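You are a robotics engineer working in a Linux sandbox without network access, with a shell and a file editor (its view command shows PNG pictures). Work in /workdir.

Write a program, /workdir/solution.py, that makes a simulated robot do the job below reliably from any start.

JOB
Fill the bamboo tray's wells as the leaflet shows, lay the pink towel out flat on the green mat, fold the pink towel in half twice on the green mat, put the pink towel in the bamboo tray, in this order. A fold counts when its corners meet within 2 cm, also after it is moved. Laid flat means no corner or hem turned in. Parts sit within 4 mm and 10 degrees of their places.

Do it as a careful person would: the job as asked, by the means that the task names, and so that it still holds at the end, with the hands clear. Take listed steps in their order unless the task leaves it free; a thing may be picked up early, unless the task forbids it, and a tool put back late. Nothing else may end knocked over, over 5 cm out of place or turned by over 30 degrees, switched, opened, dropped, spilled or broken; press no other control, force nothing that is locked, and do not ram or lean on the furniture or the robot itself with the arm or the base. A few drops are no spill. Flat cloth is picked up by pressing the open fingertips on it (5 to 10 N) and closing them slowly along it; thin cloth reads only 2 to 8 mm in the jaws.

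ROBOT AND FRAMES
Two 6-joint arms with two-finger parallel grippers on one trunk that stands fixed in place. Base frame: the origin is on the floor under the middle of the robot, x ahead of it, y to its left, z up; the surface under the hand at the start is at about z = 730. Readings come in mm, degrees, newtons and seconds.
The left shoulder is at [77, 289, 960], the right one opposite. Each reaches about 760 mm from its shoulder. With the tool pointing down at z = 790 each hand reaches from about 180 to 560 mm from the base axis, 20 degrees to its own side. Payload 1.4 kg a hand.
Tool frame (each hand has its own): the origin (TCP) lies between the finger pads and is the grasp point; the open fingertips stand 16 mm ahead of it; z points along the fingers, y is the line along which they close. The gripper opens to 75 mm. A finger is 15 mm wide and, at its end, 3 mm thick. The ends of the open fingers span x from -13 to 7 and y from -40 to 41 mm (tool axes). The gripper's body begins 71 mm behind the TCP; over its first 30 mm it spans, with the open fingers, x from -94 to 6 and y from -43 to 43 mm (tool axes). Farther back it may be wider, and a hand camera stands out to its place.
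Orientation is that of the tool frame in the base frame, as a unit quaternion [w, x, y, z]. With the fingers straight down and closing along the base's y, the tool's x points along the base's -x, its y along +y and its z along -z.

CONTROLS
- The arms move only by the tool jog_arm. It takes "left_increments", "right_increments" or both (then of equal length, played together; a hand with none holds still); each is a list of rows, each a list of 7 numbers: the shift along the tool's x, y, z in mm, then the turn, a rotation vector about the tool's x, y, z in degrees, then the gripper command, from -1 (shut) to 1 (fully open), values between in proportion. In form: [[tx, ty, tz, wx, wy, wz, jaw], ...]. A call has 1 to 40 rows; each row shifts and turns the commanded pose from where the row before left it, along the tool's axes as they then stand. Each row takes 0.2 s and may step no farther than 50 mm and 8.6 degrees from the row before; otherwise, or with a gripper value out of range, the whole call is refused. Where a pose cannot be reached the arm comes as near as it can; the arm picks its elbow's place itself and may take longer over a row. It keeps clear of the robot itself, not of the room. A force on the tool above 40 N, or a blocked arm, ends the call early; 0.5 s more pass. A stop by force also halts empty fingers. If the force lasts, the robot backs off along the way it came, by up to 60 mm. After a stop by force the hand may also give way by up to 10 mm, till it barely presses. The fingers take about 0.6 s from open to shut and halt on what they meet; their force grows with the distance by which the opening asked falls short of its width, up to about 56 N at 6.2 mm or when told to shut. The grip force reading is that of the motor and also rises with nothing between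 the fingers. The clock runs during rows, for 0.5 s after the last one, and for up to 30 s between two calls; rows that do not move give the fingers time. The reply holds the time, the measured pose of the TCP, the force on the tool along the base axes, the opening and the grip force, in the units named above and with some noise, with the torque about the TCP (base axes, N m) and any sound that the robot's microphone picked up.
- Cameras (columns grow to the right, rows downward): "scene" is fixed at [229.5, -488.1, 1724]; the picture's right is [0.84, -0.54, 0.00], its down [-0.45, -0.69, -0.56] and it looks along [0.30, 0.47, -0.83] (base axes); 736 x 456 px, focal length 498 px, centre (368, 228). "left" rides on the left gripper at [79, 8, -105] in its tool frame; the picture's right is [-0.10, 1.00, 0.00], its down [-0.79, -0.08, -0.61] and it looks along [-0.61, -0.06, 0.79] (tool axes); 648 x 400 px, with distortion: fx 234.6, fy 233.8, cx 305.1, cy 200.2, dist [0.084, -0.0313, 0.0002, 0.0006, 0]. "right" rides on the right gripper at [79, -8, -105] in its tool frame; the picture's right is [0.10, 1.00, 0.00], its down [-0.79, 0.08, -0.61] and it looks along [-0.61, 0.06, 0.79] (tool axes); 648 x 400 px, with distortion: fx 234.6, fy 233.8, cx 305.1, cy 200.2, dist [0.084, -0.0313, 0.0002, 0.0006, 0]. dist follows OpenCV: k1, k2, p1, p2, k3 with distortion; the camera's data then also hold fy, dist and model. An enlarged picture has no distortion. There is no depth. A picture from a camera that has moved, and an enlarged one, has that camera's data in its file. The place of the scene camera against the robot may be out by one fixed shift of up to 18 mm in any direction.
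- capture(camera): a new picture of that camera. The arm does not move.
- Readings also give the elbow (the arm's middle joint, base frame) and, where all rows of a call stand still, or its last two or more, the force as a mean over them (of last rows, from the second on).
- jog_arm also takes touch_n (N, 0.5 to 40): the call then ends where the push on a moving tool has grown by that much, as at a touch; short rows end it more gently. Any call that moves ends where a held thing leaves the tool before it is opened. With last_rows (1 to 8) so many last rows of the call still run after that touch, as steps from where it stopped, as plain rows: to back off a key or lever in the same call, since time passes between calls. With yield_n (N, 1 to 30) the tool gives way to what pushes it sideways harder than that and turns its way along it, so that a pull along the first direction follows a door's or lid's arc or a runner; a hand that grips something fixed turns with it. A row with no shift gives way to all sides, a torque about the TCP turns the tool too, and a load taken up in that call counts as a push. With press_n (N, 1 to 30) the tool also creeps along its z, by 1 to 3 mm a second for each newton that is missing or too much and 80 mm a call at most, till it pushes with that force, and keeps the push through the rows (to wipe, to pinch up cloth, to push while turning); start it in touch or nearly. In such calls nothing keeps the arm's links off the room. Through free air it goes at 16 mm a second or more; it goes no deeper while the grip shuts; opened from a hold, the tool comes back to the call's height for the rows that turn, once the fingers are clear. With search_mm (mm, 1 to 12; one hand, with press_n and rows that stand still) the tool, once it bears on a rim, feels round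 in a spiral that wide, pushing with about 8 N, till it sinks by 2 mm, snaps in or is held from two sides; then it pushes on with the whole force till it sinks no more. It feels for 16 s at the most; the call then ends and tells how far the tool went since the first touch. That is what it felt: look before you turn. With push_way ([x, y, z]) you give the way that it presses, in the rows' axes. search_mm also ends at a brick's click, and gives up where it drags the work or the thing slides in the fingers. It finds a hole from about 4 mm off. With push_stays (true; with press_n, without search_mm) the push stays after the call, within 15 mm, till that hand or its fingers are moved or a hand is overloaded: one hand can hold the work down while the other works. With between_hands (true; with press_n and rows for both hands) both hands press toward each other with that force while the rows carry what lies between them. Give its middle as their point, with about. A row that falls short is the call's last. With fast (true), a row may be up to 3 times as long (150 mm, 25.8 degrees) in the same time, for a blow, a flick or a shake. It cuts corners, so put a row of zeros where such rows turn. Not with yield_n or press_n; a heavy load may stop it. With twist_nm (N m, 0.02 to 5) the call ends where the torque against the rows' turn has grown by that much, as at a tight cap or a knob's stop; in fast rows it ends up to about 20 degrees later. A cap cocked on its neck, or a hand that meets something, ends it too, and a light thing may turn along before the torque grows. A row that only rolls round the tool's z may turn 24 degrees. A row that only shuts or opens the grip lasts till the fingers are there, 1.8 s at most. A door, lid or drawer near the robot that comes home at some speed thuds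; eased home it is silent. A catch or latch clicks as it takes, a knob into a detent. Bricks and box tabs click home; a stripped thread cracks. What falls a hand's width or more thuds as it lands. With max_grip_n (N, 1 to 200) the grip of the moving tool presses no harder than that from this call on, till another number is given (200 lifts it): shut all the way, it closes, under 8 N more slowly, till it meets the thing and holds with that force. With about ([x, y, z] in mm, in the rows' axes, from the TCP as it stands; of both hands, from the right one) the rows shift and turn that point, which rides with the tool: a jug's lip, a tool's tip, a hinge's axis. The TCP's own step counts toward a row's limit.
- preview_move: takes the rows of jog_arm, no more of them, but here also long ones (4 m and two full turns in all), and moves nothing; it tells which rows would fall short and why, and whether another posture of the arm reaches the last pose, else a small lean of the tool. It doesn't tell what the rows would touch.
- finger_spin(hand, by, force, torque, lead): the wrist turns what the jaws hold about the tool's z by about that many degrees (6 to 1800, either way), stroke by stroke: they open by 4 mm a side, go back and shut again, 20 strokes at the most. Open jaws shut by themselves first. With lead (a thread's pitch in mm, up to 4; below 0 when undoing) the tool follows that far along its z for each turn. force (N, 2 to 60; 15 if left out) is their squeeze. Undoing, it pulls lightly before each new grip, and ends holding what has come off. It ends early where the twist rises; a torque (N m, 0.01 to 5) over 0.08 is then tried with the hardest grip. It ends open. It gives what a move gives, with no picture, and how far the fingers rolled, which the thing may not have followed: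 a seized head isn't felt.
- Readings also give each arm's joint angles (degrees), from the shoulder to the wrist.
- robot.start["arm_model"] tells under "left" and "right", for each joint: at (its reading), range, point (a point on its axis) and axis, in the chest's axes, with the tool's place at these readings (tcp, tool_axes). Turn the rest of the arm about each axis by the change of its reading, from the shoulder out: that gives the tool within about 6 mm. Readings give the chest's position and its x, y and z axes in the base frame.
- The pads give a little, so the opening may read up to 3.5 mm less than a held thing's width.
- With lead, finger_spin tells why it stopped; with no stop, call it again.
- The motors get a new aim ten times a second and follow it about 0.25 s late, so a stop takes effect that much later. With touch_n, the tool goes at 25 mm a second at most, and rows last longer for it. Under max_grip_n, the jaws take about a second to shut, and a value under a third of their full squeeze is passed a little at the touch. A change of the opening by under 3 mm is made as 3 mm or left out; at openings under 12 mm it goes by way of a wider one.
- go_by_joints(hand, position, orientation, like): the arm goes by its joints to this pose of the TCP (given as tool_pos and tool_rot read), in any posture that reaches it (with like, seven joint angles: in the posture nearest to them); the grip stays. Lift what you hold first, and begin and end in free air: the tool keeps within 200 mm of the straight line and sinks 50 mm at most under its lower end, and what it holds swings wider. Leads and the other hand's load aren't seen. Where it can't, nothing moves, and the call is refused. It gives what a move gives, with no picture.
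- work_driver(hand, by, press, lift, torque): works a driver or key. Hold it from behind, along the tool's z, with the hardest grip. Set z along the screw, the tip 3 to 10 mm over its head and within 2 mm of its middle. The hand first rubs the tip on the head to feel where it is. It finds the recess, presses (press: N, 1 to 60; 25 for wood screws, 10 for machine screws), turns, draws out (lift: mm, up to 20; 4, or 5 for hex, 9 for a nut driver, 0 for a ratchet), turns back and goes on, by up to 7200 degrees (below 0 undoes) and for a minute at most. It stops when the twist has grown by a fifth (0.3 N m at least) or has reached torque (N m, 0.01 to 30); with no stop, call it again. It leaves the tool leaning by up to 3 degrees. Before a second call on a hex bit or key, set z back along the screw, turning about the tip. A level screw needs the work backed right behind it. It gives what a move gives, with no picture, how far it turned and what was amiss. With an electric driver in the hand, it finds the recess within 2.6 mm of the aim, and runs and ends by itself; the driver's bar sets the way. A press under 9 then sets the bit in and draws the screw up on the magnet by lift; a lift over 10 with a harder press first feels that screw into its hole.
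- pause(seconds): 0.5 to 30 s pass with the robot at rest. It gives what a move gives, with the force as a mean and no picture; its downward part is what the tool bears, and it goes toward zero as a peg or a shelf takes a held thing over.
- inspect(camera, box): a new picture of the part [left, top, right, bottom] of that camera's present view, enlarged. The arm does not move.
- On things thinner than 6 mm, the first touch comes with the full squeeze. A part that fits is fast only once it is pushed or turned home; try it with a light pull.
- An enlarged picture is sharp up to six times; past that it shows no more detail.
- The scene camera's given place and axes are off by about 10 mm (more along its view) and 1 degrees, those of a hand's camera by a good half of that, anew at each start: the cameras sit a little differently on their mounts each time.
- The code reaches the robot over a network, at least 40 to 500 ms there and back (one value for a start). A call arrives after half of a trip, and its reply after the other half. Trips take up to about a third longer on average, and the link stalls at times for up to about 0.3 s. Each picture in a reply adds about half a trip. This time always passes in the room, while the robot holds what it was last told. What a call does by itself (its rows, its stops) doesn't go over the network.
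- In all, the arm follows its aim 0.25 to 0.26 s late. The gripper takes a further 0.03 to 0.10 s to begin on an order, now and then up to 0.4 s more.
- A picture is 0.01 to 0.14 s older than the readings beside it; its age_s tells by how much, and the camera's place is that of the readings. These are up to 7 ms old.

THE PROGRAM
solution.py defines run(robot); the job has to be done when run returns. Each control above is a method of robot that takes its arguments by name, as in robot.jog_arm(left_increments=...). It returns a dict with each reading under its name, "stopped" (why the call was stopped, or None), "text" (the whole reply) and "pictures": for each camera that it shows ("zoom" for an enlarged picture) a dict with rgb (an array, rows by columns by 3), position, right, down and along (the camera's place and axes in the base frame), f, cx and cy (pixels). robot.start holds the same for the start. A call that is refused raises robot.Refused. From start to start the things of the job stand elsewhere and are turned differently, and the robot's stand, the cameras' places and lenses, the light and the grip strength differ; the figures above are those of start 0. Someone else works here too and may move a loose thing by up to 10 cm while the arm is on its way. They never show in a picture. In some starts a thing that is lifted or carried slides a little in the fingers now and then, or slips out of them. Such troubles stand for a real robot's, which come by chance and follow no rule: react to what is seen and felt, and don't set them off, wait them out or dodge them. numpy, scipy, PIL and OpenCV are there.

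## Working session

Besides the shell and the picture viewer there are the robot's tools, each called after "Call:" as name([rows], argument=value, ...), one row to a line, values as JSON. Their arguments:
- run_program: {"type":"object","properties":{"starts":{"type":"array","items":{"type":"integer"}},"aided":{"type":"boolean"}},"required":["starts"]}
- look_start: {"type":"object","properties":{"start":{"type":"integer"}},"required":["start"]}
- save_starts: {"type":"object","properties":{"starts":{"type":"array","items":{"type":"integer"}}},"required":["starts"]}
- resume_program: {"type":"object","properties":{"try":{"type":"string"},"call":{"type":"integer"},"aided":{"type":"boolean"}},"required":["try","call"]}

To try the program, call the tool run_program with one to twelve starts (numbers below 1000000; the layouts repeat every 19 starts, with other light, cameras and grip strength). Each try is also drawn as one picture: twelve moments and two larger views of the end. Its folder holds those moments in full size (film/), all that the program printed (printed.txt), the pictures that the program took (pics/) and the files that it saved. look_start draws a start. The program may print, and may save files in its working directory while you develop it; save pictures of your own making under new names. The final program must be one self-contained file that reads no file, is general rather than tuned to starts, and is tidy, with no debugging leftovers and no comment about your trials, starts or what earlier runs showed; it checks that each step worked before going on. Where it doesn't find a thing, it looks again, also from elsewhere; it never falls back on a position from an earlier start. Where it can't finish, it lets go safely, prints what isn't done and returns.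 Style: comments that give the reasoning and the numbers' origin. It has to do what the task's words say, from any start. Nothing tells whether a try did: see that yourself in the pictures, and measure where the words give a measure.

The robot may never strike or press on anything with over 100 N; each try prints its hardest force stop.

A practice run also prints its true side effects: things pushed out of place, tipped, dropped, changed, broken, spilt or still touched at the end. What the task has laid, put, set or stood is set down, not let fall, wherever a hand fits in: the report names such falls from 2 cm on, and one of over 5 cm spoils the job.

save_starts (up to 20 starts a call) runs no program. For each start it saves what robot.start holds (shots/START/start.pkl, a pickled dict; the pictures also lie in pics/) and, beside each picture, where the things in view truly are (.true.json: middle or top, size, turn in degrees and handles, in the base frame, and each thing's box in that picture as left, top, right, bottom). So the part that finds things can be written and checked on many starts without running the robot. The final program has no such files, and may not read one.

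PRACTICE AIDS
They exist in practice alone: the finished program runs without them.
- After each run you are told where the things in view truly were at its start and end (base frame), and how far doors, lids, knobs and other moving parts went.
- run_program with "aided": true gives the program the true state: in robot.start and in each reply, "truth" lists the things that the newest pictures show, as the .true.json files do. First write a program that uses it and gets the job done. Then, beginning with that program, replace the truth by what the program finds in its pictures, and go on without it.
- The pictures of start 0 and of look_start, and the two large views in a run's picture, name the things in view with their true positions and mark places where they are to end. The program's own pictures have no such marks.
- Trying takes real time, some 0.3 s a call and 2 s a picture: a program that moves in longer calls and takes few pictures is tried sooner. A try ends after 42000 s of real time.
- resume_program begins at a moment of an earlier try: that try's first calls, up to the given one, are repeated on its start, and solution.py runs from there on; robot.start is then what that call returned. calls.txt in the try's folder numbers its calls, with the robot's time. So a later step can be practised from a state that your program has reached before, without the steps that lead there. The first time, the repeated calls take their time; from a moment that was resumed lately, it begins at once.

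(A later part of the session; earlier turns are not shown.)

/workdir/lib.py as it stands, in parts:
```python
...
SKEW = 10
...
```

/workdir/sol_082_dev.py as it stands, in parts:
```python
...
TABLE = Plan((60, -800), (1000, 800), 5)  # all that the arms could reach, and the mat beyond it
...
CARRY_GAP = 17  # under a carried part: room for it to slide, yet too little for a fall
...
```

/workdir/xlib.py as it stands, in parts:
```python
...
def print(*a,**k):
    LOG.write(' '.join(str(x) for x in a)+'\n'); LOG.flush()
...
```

Call:
run_program(starts=[0,7,14,8,10,11], aided=true)

```text
start 0: the program ran to its end; ended at 756 s after 386 calls; force stops 0; side effects: none; picture: runs/094_start0/film.png
truly, at the start (base frame, mm): base coat bottle middle [485.0, -305.0, 772.0], turned -90.0 degrees; colour coat bottle middle [420.0, -255.0, 772.0], turned -90.0 degrees; gloss coat bottle middle [355.0, -205.0, 772.0], turned -90.0 degrees; nail oil bottle middle [490.0, -205.0, 772.0], turned -90.0 degrees; sanding block middle [350.0, -303.0, 772.0], turned -90.0 degrees; pink towel middle [453.0, 241.0, 753.0], its own corners [[498.0, 336.0, 733.0], [398.0, 247.0, 733.0], [350.0, 171.0, 733.0], [616.0, 284.0, 733.0]], 30% lying open; green mat top [560.0, 65.0, 730.0], turned 90.0 degrees; bamboo tray top [424.0, -255.0, 735.0], turned -90.0 degrees; swatch stick middle [524.0, -468.0, 748.0], turned 89.0 degrees; swatch stick middle [558.0, -468.0, 748.0], turned 90.0 degrees; bamboo tray middle [450.0, -255.0, 743.0], turned -90.0 degrees; swatch stick middle [592.0, -468.0, 748.0], turned 91.0 degrees
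truly, at the end (base frame, mm): base coat bottle middle [591.0, -178.0, 775.0], turned -91.0 degrees; colour coat bottle middle [590.0, -217.0, 775.0], turned -91.0 degrees; gloss coat bottle middle [589.0, -257.0, 775.0], turned -91.0 degrees; nail oil bottle middle [588.0, -298.0, 775.0], turned -92.0 degrees; sanding block middle [588.0, -334.0, 775.0], turned -91.0 degrees; pink towel middle [424.0, -226.0, 750.0], its own corners [[553.0, -204.0, 738.0], [538.0, -199.0, 756.0], [511.0, -185.0, 758.0], [538.0, -216.0, 738.0]], 26% lying open; green mat top [560.0, 65.0, 730.0], turned 90.0 degrees; bamboo tray top [427.0, -251.0, 735.0], turned -91.0 degrees; swatch stick middle [524.0, -468.0, 748.0], turned 89.0 degrees; bamboo tray middle [453.0, -252.0, 743.0], turned -91.0 degrees; swatch stick middle [558.0, -468.0, 748.0], turned 90.0 degrees; swatch stick middle [592.0, -468.0, 748.0], turned 91.0 degrees; stick rest middle [610.0, -470.0, 737.0], turned -90.0 degrees; swatch stick middle [629.0, -468.0, 748.0], turned 89.0 degrees
The job is done.

start 7: the program ran to its end; ended at 776 s after 447 calls; force stops 0; side effects: mani towel on the floor; picture: runs/094_start7/film.png
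truly, at the start (base frame, mm): base coat bottle middle [501.0, -246.0, 772.0], turned -76.0 degrees; colour coat bottle middle [426.0, -213.0, 772.0], turned -76.0 degrees; gloss coat bottle middle [351.0, -181.0, 772.0], turned -76.0 degrees; nail oil bottle middle [481.0, -148.0, 772.0], turned -76.0 degrees; sanding block middle [370.0, -277.0, 772.0], turned -76.0 degrees; pink towel middle [501.0, 299.0, 754.0], its own corners [[580.0, 365.0, 733.0], [453.0, 321.0, 733.0], [381.0, 274.0, 733.0], [647.0, 277.0, 737.0]], 26% lying open; green mat top [560.0, 65.0, 730.0], turned 90.0 degrees; bamboo tray top [429.0, -213.0, 735.0], turned -76.0 degrees; swatch stick middle [524.0, -468.0, 748.0], turned 89.0 degrees; swatch stick middle [558.0, -468.0, 748.0], turned 90.0 degrees; swatch stick middle [591.0, -468.0, 748.0], turned 91.0 degrees; bamboo tray middle [455.0, -206.0, 743.0], turned -76.0 degrees; stick rest middle [610.0, -470.0, 737.0], turned -90.0 degrees; swatch stick middle [629.0, -468.0, 748.0], turned 89.0 degrees; fan stand middle [575.0, -685.0, 762.0], turned -90.0 degrees
truly, at the end (base frame, mm): base coat bottle middle [567.0, -98.0, 775.0], turned -76.0 degrees; colour coat bottle middle [579.0, -136.0, 775.0], turned -76.0 degrees; gloss coat bottle middle [589.0, -175.0, 775.0], turned -76.0 degrees; nail oil bottle middle [598.0, -214.0, 775.0], turned -76.0 degrees; sanding block middle [606.0, -249.0, 775.0], turned -76.0 degrees; pink towel middle [226.0, -48.0, 50.0], its own corners [[224.0, -90.0, 4.0], [201.0, -108.0, 49.0], [208.0, -143.0, 44.0], [307.0, -151.0, 4.0]], 26% lying open; green mat top [560.0, 65.0, 730.0], turned 90.0 degrees; bamboo tray top [430.0, -213.0, 735.0], turned -76.0 degrees; swatch stick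 middle [524.0, -468.0, 748.0], turned 89.0 degrees; swatch stick middle [558.0, -468.0, 748.0], turned 90.0 degrees; bamboo tray middle [455.0, -206.0, 743.0], turned -76.0 degrees; swatch stick middle [591.0, -468.0, 748.0], turned 91.0 degrees; stick rest middle [610.0, -470.0, 737.0], turned -90.0 degrees; swatch stick middle [629.0, -468.0, 748.0], turned 89.0 degrees
Not done: the towel is not folded and in the tray (the towel cannot be seen whole).

start 14: the program ran to its end; ended at 581 s after 341 calls; force stops 0; side effects: none; picture: runs/094_start14/film.png
truly, at the start (base frame, mm): base coat bottle middle [435.0, -205.0, 772.0], turned -90.0 degrees; colour coat bottle middle [370.0, -155.0, 772.0], turned -90.0 degrees; gloss coat bottle middle [305.0, -105.0, 772.0], turned -90.0 degrees; nail oil bottle middle [440.0, -105.0, 772.0], turned -90.0 degrees; sanding block middle [300.0, -203.0, 772.0], turned -90.0 degrees; pink towel middle [471.0, 362.0, 754.0], its own corners [[526.0, 454.0, 733.0], [417.0, 374.0, 733.0], [367.0, 295.0, 733.0], [621.0, 390.0, 733.0]], 28% lying open; green mat top [510.0, 165.0, 730.0], turned 90.0 degrees; bamboo tray top [373.0, -155.0, 735.0], turned -90.0 degrees; swatch stick middle [474.0, -368.0, 748.0], turned 89.0 degrees; swatch stick middle [508.0, -368.0, 748.0], turned 90.0 degrees; swatch stick middle [541.0, -368.0, 748.0], turned 91.0 degrees; stick rest middle [560.0, -370.0, 737.0], turned -90.0 degrees; swatch stick middle [579.0, -368.0, 748.0], turned 89.0 degrees; fan stand middle [525.0, -585.0, 762.0], turned -90.0 degrees; bamboo tray middle [400.0, -155.0, 743.0], turned -90.0 degrees; swatch stick middle [613.0, -368.0, 748.0], turned 90.0 degrees
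truly, at the end (base frame, mm): base coat bottle middle [537.0, -77.0, 775.0], turned -90.0 degrees; colour coat bottle middle [537.0, -117.0, 775.0], turned -90.0 degrees; gloss coat bottle middle [536.0, -158.0, 775.0], turned -89.0 degrees; nail oil bottle middle [536.0, -198.0, 775.0], turned -90.0 degrees; sanding block middle [536.0, -236.0, 775.0], turned -90.0 degrees; pink towel middle [373.0, -141.0, 747.0], its own corners [[494.0, -96.0, 739.0], [485.0, -102.0, 752.0], [474.0, -105.0, 756.0], [481.0, -93.0, 738.0]], 26% lying open; green mat top [510.0, 165.0, 730.0], turned 90.0 degrees; bamboo tray top [374.0, -155.0, 735.0], turned -90.0 degrees; swatch stick middle [474.0, -368.0, 748.0], turned 89.0 degrees; swatch stick middle [508.0, -368.0, 748.0], turned 90.0 degrees; swatch stick middle [541.0, -368.0, 748.0], turned 91.0 degrees; bamboo tray middle [400.0, -155.0, 743.0], turned -90.0 degrees; stick rest middle [560.0, -370.0, 737.0], turned -90.0 degrees; swatch stick middle [579.0, -368.0, 748.0], turned 89.0 degrees; fan stand middle [525.0, -585.0, 762.0], turned -90.0 degrees; swatch stick middle [613.0, -368.0, 748.0], turned 90.0 degrees
The job is done.

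start 8: the program ran to its end; ended at 666 s after 325 calls; force stops 0; side effects: none; picture: runs/094_start8/film.png
truly, at the start (base frame, mm): base coat bottle middle [435.0, -128.0, 772.0], turned 161.0 degrees; colour coat bottle middle [504.0, -83.0, 772.0], turned 161.0 degrees; gloss coat bottle middle [572.0, -37.0, 772.0], turned 161.0 degrees; nail oil bottle middle [528.0, -165.0, 772.0], turned 161.0 degrees; sanding block middle [481.0, -1.0, 772.0], turned 161.0 degrees; pink towel middle [535.0, 327.0, 752.0], its own corners [[610.0, 407.0, 733.0], [486.0, 353.0, 734.0], [418.0, 314.0, 733.0], [691.0, 312.0, 734.0]], 29% lying open; green mat top [560.0, 115.0, 730.0], turned 90.0 degrees; bamboo tray top [503.0, -86.0, 735.0], turned 161.0 degrees; swatch stick middle [524.0, -418.0, 748.0], turned 89.0 degrees; swatch stick middle [558.0, -418.0, 748.0], turned 90.0 degrees; swatch stick middle [591.0, -418.0, 748.0], turned 91.0 degrees; stick rest middle [610.0, -420.0, 737.0], turned -90.0 degrees; swatch stick middle [629.0, -418.0, 748.0], turned 89.0 degrees; bamboo tray middle [494.0, -111.0, 743.0], turned 161.0 degrees; fan stand middle [575.0, -635.0, 762.0], turned -90.0 degrees; swatch stick middle [663.0, -418.0, 748.0], turned 90.0 degrees
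truly, at the end (base frame, mm): base coat bottle middle [524.0, -266.0, 775.0], turned 161.0 degrees; colour coat bottle middle [486.0, -253.0, 775.0], turned 161.0 degrees; gloss coat bottle middle [448.0, -239.0, 775.0], turned 161.0 degrees; nail oil bottle middle [410.0, -226.0, 775.0], turned 162.0 degrees; sanding block middle [374.0, -214.0, 775.0], turned 161.0 degrees; pink towel middle [493.0, -96.0, 748.0], its own corners [[487.0, 34.0, 739.0], [477.0, 15.0, 756.0], [476.0, -8.0, 756.0], [488.0, 20.0, 738.0]], 27% lying open; green mat top [560.0, 115.0, 730.0], turned 90.0 degrees; bamboo tray top [503.0, -86.0, 735.0], turned 161.0 degrees; swatch stick middle [524.0, -418.0, 748.0], turned 89.0 degrees; swatch stick middle [558.0, -418.0, 748.0], turned 90.0 degrees; swatch stick middle [591.0, -418.0, 748.0], turned 91.0 degrees; bamboo tray middle [494.0, -111.0, 743.0], turned 161.0 degrees; stick rest middle [610.0, -420.0, 737.0], turned -90.0 degrees; swatch stick middle [629.0, -418.0, 748.0], turned 89.0 degrees
The job is done.

start 10: the program ran to its end; ended at 681 s after 418 calls; force stops 0; side effects: none; picture: runs/094_start10/film.png
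truly, at the start (base frame, mm): base coat bottle middle [385.0, -305.0, 772.0], turned -90.0 degrees; colour coat bottle middle [320.0, -255.0, 772.0], turned -90.0 degrees; gloss coat bottle middle [255.0, -205.0, 772.0], turned -90.0 degrees; nail oil bottle middle [390.0, -205.0, 772.0], turned -90.0 degrees; sanding block middle [250.0, -303.0, 772.0], turned -90.0 degrees; pink towel middle [464.0, 267.0, 753.0], its own corners [[515.0, 359.0, 733.0], [412.0, 275.0, 733.0], [356.0, 193.0, 733.0], [628.0, 304.0, 733.0]], 31% lying open; green mat top [460.0, 65.0, 730.0], turned 90.0 degrees; bamboo tray top [323.0, -255.0, 735.0], turned -90.0 degrees; bamboo tray middle [350.0, -255.0, 743.0], turned -90.0 degrees; leaflet middle [680.0, 59.0, 863.0], turned -105.0 degrees; swatch stick middle [424.0, -468.0, 748.0], turned 89.0 degrees; swatch stick middle [458.0, -468.0, 748.0], turned 90.0 degrees; swatch stick middle [491.0, -468.0, 748.0], turned 91.0 degrees
truly, at the end (base frame, mm): base coat bottle middle [487.0, -177.0, 775.0], turned -87.0 degrees; colour coat bottle middle [486.0, -217.0, 775.0], turned -90.0 degrees; gloss coat bottle middle [485.0, -257.0, 775.0], turned -86.0 degrees; nail oil bottle middle [486.0, -298.0, 775.0], turned -90.0 degrees; sanding block middle [486.0, -335.0, 775.0], turned -90.0 degrees; pink towel middle [308.0, -235.0, 749.0], its own corners [[437.0, -207.0, 738.0], [417.0, -203.0, 754.0], [404.0, -199.0, 759.0], [422.0, -207.0, 738.0]], 27% lying open; green mat top [460.0, 65.0, 730.0], turned 90.0 degrees; bamboo tray top [324.0, -255.0, 735.0], turned -90.0 degrees; swatch stick middle [424.0, -468.0, 748.0], turned 89.0 degrees; bamboo tray middle [350.0, -255.0, 743.0], turned -90.0 degrees; swatch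 stick middle [458.0, -468.0, 748.0], turned 90.0 degrees; swatch stick middle [491.0, -468.0, 748.0], turned 91.0 degrees; stick rest middle [510.0, -470.0, 737.0], turned -90.0 degrees; swatch stick middle [529.0, -468.0, 748.0], turned 89.0 degrees; swatch stick middle [563.0, -468.0, 748.0], turned 90.0 degrees; swatch stick middle [596.0, -468.0, 748.0], turned 91.0 degrees
The job is done.

start 11: the program ran to its end; ended at 689 s after 388 calls; force stops 0; side effects: none; picture: runs/094_start11/film.png
truly, at the start (base frame, mm): base coat bottle middle [435.0, -255.0, 772.0], turned -90.0 degrees; colour coat bottle middle [370.0, -205.0, 772.0], turned -90.0 degrees; gloss coat bottle middle [305.0, -155.0, 772.0], turned -90.0 degrees; nail oil bottle middle [440.0, -155.0, 772.0], turned -90.0 degrees; sanding block middle [300.0, -253.0, 772.0], turned -90.0 degrees; pink towel middle [481.0, 290.0, 751.0], its own corners [[549.0, 379.0, 733.0], [456.0, 305.0, 733.0], [372.0, 226.0, 734.0], [632.0, 308.0, 739.0]], 30% lying open; green mat top [510.0, 115.0, 730.0], turned 90.0 degrees; bamboo tray top [373.0, -205.0, 735.0], turned -90.0 degrees; bamboo tray middle [400.0, -205.0, 743.0], turned -90.0 degrees
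truly, at the end (base frame, mm): base coat bottle middle [537.0, -128.0, 775.0], turned -90.0 degrees; colour coat bottle middle [535.0, -168.0, 775.0], turned -90.0 degrees; gloss coat bottle middle [537.0, -208.0, 775.0], turned -90.0 degrees; nail oil bottle middle [536.0, -247.0, 775.0], turned -90.0 degrees; sanding block middle [535.0, -285.0, 775.0], turned -90.0 degrees; pink towel middle [369.0, -187.0, 748.0], its own corners [[493.0, -149.0, 741.0], [471.0, -144.0, 760.0], [454.0, -136.0, 758.0], [482.0, -151.0, 738.0]], 26% lying open; green mat top [510.0, 115.0, 730.0], turned 90.0 degrees; bamboo tray top [374.0, -205.0, 735.0], turned -90.0 degrees; swatch stick middle [474.0, -418.0, 748.0], turned 89.0 degrees; swatch stick middle [508.0, -418.0, 748.0], turned 90.0 degrees; bamboo tray middle [400.0, -205.0, 743.0], turned -90.0 degrees; swatch stick middle [541.0, -418.0, 748.0], turned 91.0 degrees; stick rest middle [560.0, -420.0, 737.0], turned -90.0 degrees; swatch stick middle [579.0, -418.0, 748.0], turned 89.0 degrees; fan stand middle [525.0, -635.0, 762.0], turned -90.0 degrees; swatch stick middle [613.0, -418.0, 748.0], turned 90.0 degrees
The job is done.
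```

```bash
cd /workdir && ./last 6 'F1| Q (unr|seen)|END|SHEET|PUT|SLIDE|TROUBLE|Error' 150 | cut -d' ' -f1,3-
```

```text
==
#192 SHEET 0 area 34 L [192. 235.] W [190. 187.] gaps [24. 33. 26. 10.] wav 38.2 mid [480. 227.] dir 173
#212 SHEET 0 area 65 L [275. 365.] W [185. 234.] gaps [ 7.  4.  6. 10.] wav 21.3 mid [383.  58.] dir 41
#243 SHEET 0 area 112 L [415. 380.] W [275. 273.] gaps [3. 3. 1. 8.] wav 17.8 mid [446. 149.] dir 88
#276 SHEET 0 area 113 L [402. 418.] W [277. 278.] gaps [4. 4. 5. 4.] wav 4.5 mid [426. 145.] dir 90
#308 SHEET 1 area 60 L [410. 407.] W [138. 143.] gaps [1. 1. 2. 2.] wav 15.1 mid [390. 143.] dir 89
#308 F1 4 -17
#308 F1 6 -6
#322 END guess [-12.7  -9.2] seen [-6.6 -2.3] true [array([-18.,  11.]), array([-16.,  -6.])]
#329 Q unrolled (0, 0, 3) (4, -17, 5) (-6, -14, 16) (-20, -10, 19) max 25
#339 SHEET 2 area 30 L [212. 210.] W [145. 145.] gaps [8. 7. 5. 3.] wav 4.4 mid [382. 241.] dir 84
#339 Q seen (0, 0, 3) (2, -17, 5) (-7, -13, 16) (-21, -8, 19) max 25
#339 PUT inf 90 84.3 -2.0
#342 SLIDE -20 -240 0 30 [380.  240.7 755. ]
#348 SHEET 3 area 31 L [222. 213.] W [145. 142.] gaps [19.  5.  4.  1.] wav 3.6 mid [360. 105.] dir 92
#348 Q seen (0, 0, 3) (2, -17, 5) (-45, -17, 18) (-14, -14, 20) max 48
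#350 PUT inf 90 91.5 -2.0
#353 SLIDE -20 -100 0 30 [357.8 106.6 752.6]
#359 SHEET 3 area 31 L [228. 216.] W [144. 139.] gaps [19.  5.  4.  0.] wav 3.1 mid [345.  35.] dir 92
#359 Q seen (0, 0, 3) (3, -17, 5) (-49, -19, 17) (-13, -15, 20) max 53
#361 PUT 20.0 -90 92.4 -2.0
#383 SHEET 3 area 31 L [218. 216.] W [145. 139.] gaps [ 8.  3.  7. 14.] wav 3.5 mid [ 429. -233.] dir -19
#383 Q seen (0, 0, 8) (-10, 16, 8) (-16, 0, 26) (-46, -4, 28) max 46
==
#169 SHEET 0 area 36 L [245. 238.] W [ 61. 133.] gaps [ 2. 11.  0.  2.] wav 28.0 mid [488. 266.] dir -177
#190 SHEET 0 area 55 L [274. 387.] W [120. 231.] gaps [ 1.  2.  1. 15.] wav 18.3 mid [376.  69.] dir 55
#210 SHEET 0 area 60 L [358. 391.] W [ 48. 234.] gaps [ 3. 10.  7. 16.] wav 38.7 mid [383.  51.] dir 60
#242 SHEET 0 area 114 L [413. 389.] W [280. 273.] gaps [2. 8. 1. 9.] wav 19.9 mid [414. 146.] dir 90
#273 SHEET 0 area 105 L [400. 410.] W [252. 246.] gaps [ 2.  4. 18.  3.] wav 23.0 mid [384. 144.] dir 91
#308 SHEET 0 area 115 L [420. 404.] W [278. 282.] gaps [ 1.  5.  2. 11.] wav 4.4 mid [421. 148.] dir 90
#340 SHEET 1 area 60 L [418. 407.] W [140. 142.] gaps [4. 1. 1. 5.] wav 3.9 mid [357. 143.] dir 88
#340 F1 3 -11
#340 F1 4 -4
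#354 END guess [-13.   -9.9] seen [-10.8  -5. ] true [array([-17.,   3.]), array([-14.,  -8.])]
#362 Q unrolled (0, 0, 3) (4, -10, 9) (-10, -6, 19) (-20, -2, 22) max 25
#372 SHEET 2 area 31 L [212. 216.] W [142. 145.] gaps [9. 4. 1. 6.] wav 4.7 mid [351. 241.] dir 83
#372 Q seen (0, 0, 3) (3, -10, 9) (-11, -5, 19) (-20, -1, 22) max 25
#372 PUT inf 90 83.4 0.7
#375 SLIDE -20 -240 0 -45 [351.5 241.5 755.4]
#381 SHEET 3 area 31 L [221. 224.] W [142. 143.] gaps [14.  5.  1.  6.] wav 4.5 mid [333.  73.] dir 85
#381 Q seen (0, 0, 3) (2, -11, 9) (-19, -8, 22) (-36, -7, 22) max 38
#383 PUT inf 90 84.7 0.8
#386 SLIDE 0 -60 0 -45 [336.2  72.  756. ]
#392 SHEET 3 area 32 L [225. 222.] W [142. 143.] gaps [14.  5.  4.  4.] wav 4.2 mid [332.  48.] dir 85
#392 Q seen (0, 0, 3) (2, -10, 9) (-19, -7, 22) (-37, -7, 22) max 39
#394 PUT 20.0 90 84.7 0.8
#415 SHEET 3 area 31 L [220. 219.] W [145. 136.] gaps [ 7.  7.  4. 16.] wav 9.6 mid [ 319. -235.] dir -16
#415 Q seen (0, 0, 8) (-14, 4, 8) (-20, 2, 24) (-34, 1, 29) max 34
==
#187 SHEET 0 area 35 L [260. 266.] W [7. 6.] gaps [16. 10. 10.  4.] wav 27.4 mid [514. 249.] dir 38
#205 SHEET 0 area 70 L [274. 378.] W [192. 243.] gaps [ 5.  3.  4. 10.] wav 24.3 mid [376. 112.] dir 44
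#236 SHEET 0 area 113 L [394. 403.] W [264. 276.] gaps [16.  6.  1.  5.] wav 13.5 mid [430. 132.] dir 90
#265 SHEET 0 area 115 L [414. 403.] W [278. 277.] gaps [1. 8. 1. 6.] wav 3.5 mid [414. 150.] dir 91
#298 SHEET 1 area 59 L [416. 406.] W [139. 141.] gaps [2. 2. 0. 5.] wav 5.0 mid [366. 146.] dir 90
#298 F1 5 -9
#298 F1 8 -6
#312 END guess [-8.7 -8.3] seen [-6.7 -4.3] true [array([-15.,   0.]), array([-12.,  -9.])]
#320 Q unrolled (0, 0, 3) (4, -8, 8) (-7, -6, 22) (-16, -3, 23) max 21
#330 SHEET 2 area 29 L [211. 209.] W [140. 134.] gaps [9. 3. 2. 2.] wav 6.6 mid [353. 246.] dir 86
#330 Q seen (0, 0, 3) (3, -8, 8) (-7, -5, 22) (-16, -2, 23) max 21
#330 PUT inf 90 85.7 1.2
#333 SLIDE 20 -200 40 -15 [354.9 246.6 755.7]
#339 SHEET 3 area 31 L [235. 217.] W [138. 136.] gaps [15.  5.  4.  1.] wav 3.6 mid [341. 153.] dir 91
#339 Q seen (0, 0, 3) (3, -9, 8) (-36, -8, 21) (-18, -7, 24) max 39
#341 PUT inf 90 91.4 1.2
#344 SLIDE 40 -80 40 -45 [341.2 153.6 755.2]
#350 SHEET 3 area 30 L [223. 216.] W [141. 137.] gaps [14.  4.  2.  3.] wav 5.0 mid [349.  98.] dir 114
#350 Q seen (0, 0, 3) (3, -9, 8) (-38, -8, 21) (-19, -7, 25) max 41
#352 PUT inf 90 113.7 1.2
#355 SLIDE 20 -20 20 -30 [347.2  98.1 753.5]
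#361 SHEET 3 area 31 L [225. 217.] W [142. 137.] gaps [13.  5.  3.  3.] wav 3.9 mid [363.  84.] dir 129
#361 Q seen (0, 0, 3) (3, -7, 8) (-43, -10, 20) (-18, -6, 25) max 47
#363 PUT 10.0 -90 128.8 1.1
#385 SHEET 3 area 30 L [220. 215.] W [140. 136.] gaps [ 4.  3.  4. 11.] wav 4.3 mid [ 380. -184.] dir -11
#385 Q seen (0, 0, 8) (10, -4, 11) (-30, -10, 28) (-12, -5, 30) max 41
==
#178 SHEET 0 area 32 L [204. 245.] W [124.  61.] gaps [ 7.  1. 20. 12.] wav 32.7 mid [513. 347.] dir 6
#196 SHEET 0 area 63 L [253. 373.] W [215. 237.] gaps [ 2. 16.  8. 13.] wav 22.9 mid [404. 145.] dir 46
#229 SHEET 0 area 115 L [417. 402.] W [282. 278.] gaps [ 1. 11.  3.  8.] wav 5.3 mid [415. 161.] dir 83
#263 SHEET 1 area 57 L [422. 410.] W [146. 135.] gaps [10.  4.  2.  8.] wav 6.2 mid [366. 153.] dir 86
#263 F1 10 -3
#263 F1 13 -14
#277 END guess [-10.5  -7.2] seen [-8.7 -9.3] true [array([-26.,  -7.]), array([-18.,  -9.])]
#283 Q unrolled (0, 0, 3) (9, -3, 7) (2, 9, 19) (-6, 18, 22) max 26
#293 SHEET 2 area 31 L [214. 213.] W [140. 147.] gaps [ 7.  1.  3. 15.] wav 10.4 mid [359. 246.] dir 84
#293 Q seen (0, 0, 3) (9, -3, 7) (2, 9, 19) (-5, 19, 22) max 26
#293 PUT inf 90 84.0 -3.0
#296 SLIDE 40 -160 60 -15 [356.8 245.9 755.9]
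#302 SHEET 3 area 30 L [216. 215.] W [140. 146.] gaps [ 9.  5.  4. 13.] wav 5.5 mid [368. 108.] dir 130
#302 Q seen (0, 0, 3) (8, -2, 7) (-1, 7, 20) (-10, 16, 22) max 26
#304 PUT inf 90 130.3 -3.1
#307 SLIDE 20 -40 0 45 [365.7 109.8 752.5]
#313 SHEET 3 area 30 L [217. 214.] W [140. 146.] gaps [ 9.  5.  3. 14.] wav 4.5 mid [386.  72.] dir 129
#313 Q seen (0, 0, 3) (8, -4, 7) (-1, 7, 20) (-11, 15, 22) max 27
#315 PUT 10.0 -90 129.2 -3.0
#338 SHEET 3 area 30 L [213. 210.] W [146. 138.] gaps [ 4.  6.  0. 12.] wav 4.0 mid [ 372. -159.] dir -16
#338 Q seen (0, 0, 8) (13, -1, 9) (6, 8, 22) (-3, 13, 26) max 22
==
#205 SHEET 0 area 30 L [253. 207.] W [71. 45.] gaps [14. 11. 21.  6.] wav 31.5 mid [530. 264.] dir 12
#224 SHEET 0 area 65 L [251. 409.] W [225. 237.] gaps [ 1. 29.  6. 17.] wav 23.6 mid [410. 131.] dir 43
#252 SHEET 0 area 114 L [414. 411.] W [276. 272.] gaps [2. 6. 1. 9.] wav 2.9 mid [426. 157.] dir 86
#286 SHEET 1 area 60 L [414. 407.] W [141. 141.] gaps [5. 1. 1. 1.] wav 3.7 mid [384. 153.] dir 90
#286 F1 4 -13
#286 F1 7 -10
#300 END guess [-10.7  -8.3] seen [-9.7 -9.3] true [array([-18.,   4.]), array([-15.,  -9.])]
#306 Q unrolled (0, 0, 3) (3, -12, 7) (-12, 7, 21) (4, 2, 22) max 24
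#316 SHEET 2 area 31 L [216. 207.] W [141. 151.] gaps [11.  5.  6.  8.] wav 3.3 mid [375. 246.] dir 85
#316 Q seen (0, 0, 3) (2, -12, 7) (-11, 8, 21) (4, 2, 22) max 24
#316 PUT inf 90 85.1 15.1
#319 SLIDE -20 -240 20 15 [375.3 245.8 756.6]
#327 SHEET 3 area 32 L [240. 222.] W [141. 138.] gaps [18.  5.  2.  4.] wav 2.8 mid [370. 235.] dir 87
#327 Q seen (0, 0, 3) (2, -12, 7) (-53, -12, 20) (-18, -4, 22) max 55
#351 SHEET 0 area 33 L [232. 223.] W [139. 150.] gaps [ 9.  5. 14.  6.] wav 8.4 mid [301.  15.] dir 110
#372 SHEET 0 area 31 L [220. 229.] W [149. 136.] gaps [16.  6. 19. 11.] wav 15.2 mid [292. 364.] dir 122
#394 SHEET 0 area 32 L [220. 229.] W [135. 153.] gaps [ 9.  6.  5. 11.] wav 18.6 mid [320.  12.] dir 104
#417 SHEET 0 area 32 L [228. 228.] W [125. 118.] gaps [1. 7. 2. 3.] wav 18.4 mid [308. 361.] dir 122
==
#177 SHEET 0 area 35 L [158. 278.] W [149. 147.] gaps [ 2. 20.  4.  5.] wav 24.6 mid [551. 334.] dir 2
#196 SHEET 0 area 62 L [168. 382.] W [258. 242.] gaps [15.  7. 11. 12.] wav 23.9 mid [423. 181.] dir 41
#227 SHEET 0 area 115 L [415. 396.] W [283. 284.] gaps [ 1.  8.  1. 10.] wav 6.3 mid [449. 299.] dir 90
#259 SHEET 1 area 62 L [415. 416.] W [143. 145.] gaps [7. 2. 1. 2.] wav 6.0 mid [390. 301.] dir 87
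#259 F1 -8 14
#259 F1 8 -13
#272 END guess [-9.9 -7. ] seen [-6.8 -6.1] true [array([-18.,   9.]), array([-11.,  -5.])]
#279 Q unrolled (0, 0, 3) (9, -12, 6) (-12, -11, 21) (-17, 5, 21) max 31
#289 SHEET 2 area 33 L [222. 217.] W [152. 152.] gaps [11.  5.  2. 11.] wav 8.0 mid [388. 400.] dir 83
#289 Q seen (0, 0, 3) (9, -13, 6) (-12, -11, 21) (-16, 6, 21) max 31
#289 PUT inf 90 83.4 -109.1
#292 SLIDE 20 -240 100 -45 [386.6 400.5 754.9]
#298 SHEET 3 area 31 L [230. 212.] W [144. 139.] gaps [10.  5.  2.  2.] wav 2.6 mid [366. 171.] dir 165
#298 Q seen (0, 0, 3) (9, -13, 6) (-23, 3, 21) (-14, -12, 22) max 36
#300 PUT 10.0 -90 164.8 71.2
#322 SHEET 3 area 34 L [219. 211.] W [167. 157.] gaps [15. 17.  6. 20.] wav 19.1 mid [504. -93.] dir 61
#322 Q seen (0, 0, 8) (12, -8, 9) (-10, -7, 26) (-30, 3, 26) max 43
```

```bash
cd /workdir
./last 6 'SLID ' 100 | cut -d' ' -f3- | tr '\n' ';'; echo; cat > t45.py <<'EOF'
import re,glob,sys,numpy as np
np.set_printoptions(suppress=True,precision=0,linewidth=220)
for f in sorted(sum((glob.glob(f'runs/{r}_*/log.txt') for r in sys.argv[1:]),[])):
    L=open(f).read().split('\n')
    for i,l in enumerate(L):
        if ' Q unrolled' in l:
            g=lambda key:next((re.sub(r'\s+',' ',x.split(key)[1]) for x in L[i::-1] if key in x),'')
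            print(f.split('/')[1][2:].replace('start',''),'P',g('left pressed').replace('array',''),'|S',g('left shut'),'|W',g(' W ')[:22],'|U',g('Q unrolled')[11:])
EOF
python t45.py 082 093 094; grep -n -A32 '^def fold_across' sol_082_dev.py | grep -v '"""' | tail -28; grep -n '^FLAP' sol_082_dev.py
```

```text
;SLID [358.6   3.3 744.6] [-1.8, 3.9, 4.6];SLID [340.5   5.8 745.5] [-1.1, 3.7, 3.2];;SLID [329.1   5.9 747.8] [-1.2, 4.0, 4.5];SLID [333.   15.5 748.1] [-0.9, 2.0, 2.8];;SLID [370.6  51.7 743.9] [-1.9, 2.3, 3.6];SLID [376.4  76.3 746.2] [-1.5, 2.1, 4.1];SLID [365.9  82.  746.4] [-2.4, 2.6, 3.9];;SLID [392.1  90.  746.3] [-3.3, 3.0, 5.1];SLID [384.7  70.6 746.9] [-2.7, 2.8, 3.4];;SLID [354.    4.5 744.4] [-2.1, 3.3, 0.1];;SLID [403.6 165.9 743.5] [0.6, 2.5, 5.5];
2_1 P  [-1.5 0.2 5.9] w 54.4 c2[-43. -30. 4.] c1[-54. -30. 9.] |S  [-3.1 2.1 6.3] w 10.4 c2[-37. -23. 3.] c1[-45. -28. 7.] |W 8.0 [ 1.5 -1.5 24.3] |U (-3, -19, 5) (-1, -14, 20) (-10, -5, 21) max 19
2_14 P  [-0.5 0.5 6.6] w 54.0 c2[-53. -36. 3.] c1[-59. -31. 5.] |S  [-3.2 -0. 7.2] w 8.8 c2[-53. -14. 3.] c1[-57. -10. 11.] |W 6.0 [-0.8 -1.1 26.5] |U (0, -8, 8) (20, 0, 16) (5, 3, 20) max 22
2_17 P  [-0.4 -1.4 6.4] w 53.7 c2[-45. -32. 3.] c1[-53. -30. 7.] |S  [-1. -1.7 6.8] w 8.8 c2[-44. -11. 2.] c1[-44. -20. 3.] |W 8.2 [-0. -1.1 24.7] |U (24, -1, 7) (-1, -9, 8) (6, 3, 23) max 26
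2_3 P  [-1.2 1. 6.6] w 54.2 c2[-44. -34. 3.] c1[-52. -32. 6.] |S  [-3.3 -0.8 7.7] w 9.0 c2[-45. -13. 3.] c1[-52. -7. 5.] |W 7.0 [-0.2 -2.7 26.6] |U (23, 1, 7) (-1, -9, 8) (6, 0, 22) max 26
2_7 P  [-0.9 0.9 4.8] w 53.8 c2[-47. -33. 3.] c1[-56. -27. 3.] |S  [-1.6 -1.3 4.9] w 8.6 c2[-43. -20. 3.] c1[-46. -26. 19.] |W 7.4 [-0.1 -0.2 23.3] |U (1, -11, 7) (27, 1, 16) (12, 3, 21) max 29
2_8 P  [ 0.9 -1.4 5.6] w 54.1 c2[-46. -28. 3.] c1[-53. -29. 8.] |S  [-1.4 -0.5 6. ] w 10.2 c2[-41. -22. 5.] c1[-46. -26. 14.] |W 8.2 [-0.6 -2.5 24.9] |U (0, -7, 8) (10, 3, 16) (-6, 4, 21) max 16
3_2 P  [-1.5 0.3 7.1] w 51.8 c2[-43. -35. 3.] c1[-51. -31. 6.] |S  [-3.1 -0.7 7.2] w 7.6 c2[-44. -19. 3.] c1[-50. -13. 5.] |W 6.2 [-1.1 -0.7 24.4] |U (0, -7, 7) (21, -8, 7) (3, -10, 22) max 22
3_4 P  [-0.2 -1.4 5.7] w 52.0 c2[-50. -35. 3.] c1[-55. -29. 19.] |S  [-1.9 -2.1 6.1] w 5.0 c2[-49. -19. 3.] c1[-43. -32. 14.] |W 4.2 [-1.1 -1. 23.5] |U (2, -7, 7) (12, -13, 8) (-7, -18, 20) max 19
3_5 P  [ 0.9 -0.8 6.6] w 52.0 c2[-47. -34. 3.] c1[-54. -29. 7.] |S  [-1. -2.1 7.2] w 7.5 c2[-47. -16. 4.] c1[-51. -21. 10.] |W 5.4 [-1.9 -2.2 25.8] |U (1, -8, 7) (16, -11, 12) (-5, -13, 20) max 21
3_6 P  [-2.2 2.6 5.8] w 51.6 c2[-44. -41. 3.] c1[-49. -37. 7.] |S  [-1.5 1.6 6. ] w 8.4 c2[-38. -33. 3.] c1[-43. -30. 7.] |W 7.2 [-0. -0.2 23.8] |U (-1, -8, 8) (-73, -7, 29) (-62, -6, 35) max 74
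3_9 P  [-2.5 0.4 5.6] w 52.1 c2[-48. -35. 3.] c1[-53. -32. 7.] |S  [-5. -0.1 6.6] w 9.3 c2[-44. -16. 4.] c1[-47. -27. 9.] |W 8.1 [ 1.2 -0.4 24.1] |U (1, -9, 8) (15, -8, 16) (-2, -8, 20) max 17
4_0 P  [-2.8 1.7 4.9] w 51.7 c2[-46. -39. 6.] c1[-51. -34. 8.] |S  [-4.4 -0.9 4.6] w 9.4 c2[-41. -25. 3.] c1[-48. -21. 5.] |W 6.8 [ 0.4 -0.7 24.1] |U (4, -17, 5) (-6, -14, 16) (-20, -10, 19) max 25
4_10 P  [ 1.5 -2. 7. ] w 52.4 c2[-47. -29. 4.] c1[-51. -25. 8.] |S  [-1.9 1.3 6.8] w 7.0 c2[-35. -24. 12.] c1[-42. -21. 14.] |W 6.1 [ 1.8 -0.4 23.1] |U (4, -10, 9) (-10, -6, 19) (-20, -2, 22) max 25
4_11 P  [-1.4 -1.2 6.4] w 51.8 c2[-49. -35. 3.] c1[-55. -26. 5.] |S  [-2.6 -1.5 6.1] w 8.8 c2[-42. -26. 3.] c1[-48. -25. 8.] |W 7.7 [-0.8 -1.2 23.8] |U (4, -8, 8) (-7, -6, 22) (-16, -3, 23) max 21
4_14 P  [-2.7 2.6 6. ] w 52.0 c2[-42. -35. 3.] c1[-54. -19. 5.] |S  [-6.4 4.9 5.7] w 8.2 c2[-32. -25. 11.] c1[-44. -24. 15.] |W 6.5 [ 1.1 0.2 24.5] |U (9, -3, 7) (2, 9, 19) (-6, 18, 22) max 26
4_7 P  [-3.1 0.5 4.7] w 51.9 c2[-41. -35. 3.] c1[-50. -28. 4.] |S  [-5. -0.5 4. ] w 8.2 c2[-37. -22. 3.] c1[-45. -19. 9.] |W 6.2 [ 0.3 -0.1 23.6] |U (3, -12, 7) (-12, 7, 21) (4, 2, 22) max 24
4_8 P  [ 0.8 -0.3 4.8] w 52.0 c2[-39. -34. 6.] c1[-53. -25. 3.] |S  [-1.5 2.2 4.9] w 8.5 c2[-24. -25. 14.] c1[-40. -26. 13.] |W 6.5 [ 1.2 -0.6 23.9] |U (9, -12, 6) (-12, -11, 21) (-17, 5, 21) max 31
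2057-    alongs, (start, goal) = np.cross(Z, hems), strip.corners[:, 0] + FLAP_SIDE * hems
2058-    plan = plan_pinch(rig, "left", start + FLAP_INSET * alongs[0], bearing(hems[0]))
2059-    if plan.cost == math.inf:
2060-        return False
2061-    rig.travel({"right": rest_pose("right")})
2062-    shift = pinch(rig, cloth, plan, FLAP_OPENING, 10, 200)
2063-    if shift is None:
2064-        return True
2065-    # Let go, the ridge and the flap beyond it unroll by their length less 9 mm that slipped under
2066-    # the fingertips. The more the hand has leaned over, the less the two layers part in doing so:
2067-    # 13 mm at 55 degrees, which is all that the gripper's body allows at the table. The ridge has
2068-    # also drawn the corners 8 mm toward the jaws.
2069-    start = plan.point + shift
2070-    goal = goal + shift - (FLAP_INSET + FLAP_OPENING / 2 - 9) * alongs[1] - 8 * hems[1]
2071-
2072-    def way(*stages):
2073-        return {"left": [(start + part * (goal - start) + z * Z,
2074-                          leaning(attitude(bearing(hem)), np.cross(hem, Z), lean))
2075-                         for part, z, lean in stages for hem in [hems[0] + part * (hems[1] - hems[0])]]}
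2076-
2077-    if (bring(rig, {"left": [(start + 12 * alongs[0] + 35 * Z, plan.axes)]}, 70)
2078-            and bring(rig, way((0.2, 88, 16), (0.45, 110, 38), (0.75, 82, 55), (0.9, 49, 55)), 100)
2079-            and bring(rig, way((1, 23, 55)), 60, rest=1)):
2080-        note("W", rig.width["left"], tip_of(rig, "left") - goal); dev_quad("down", strip.along)  # DEV
2081-        let_go(rig, ["left"])
2082-        dev_look(rig, "unrolled", strip.along)  # DEV
2083-        comb(rig, strip.corners[1, 0] + shift + 40 * hems[1], alongs[1])
2084-        dev_views(rig, strip.corners[1, 0] + shift, alongs[1])  # DEV
2049:FLAP_INSET, FLAP_OPENING, FLAP_SIDE = 30, 54, 55
```

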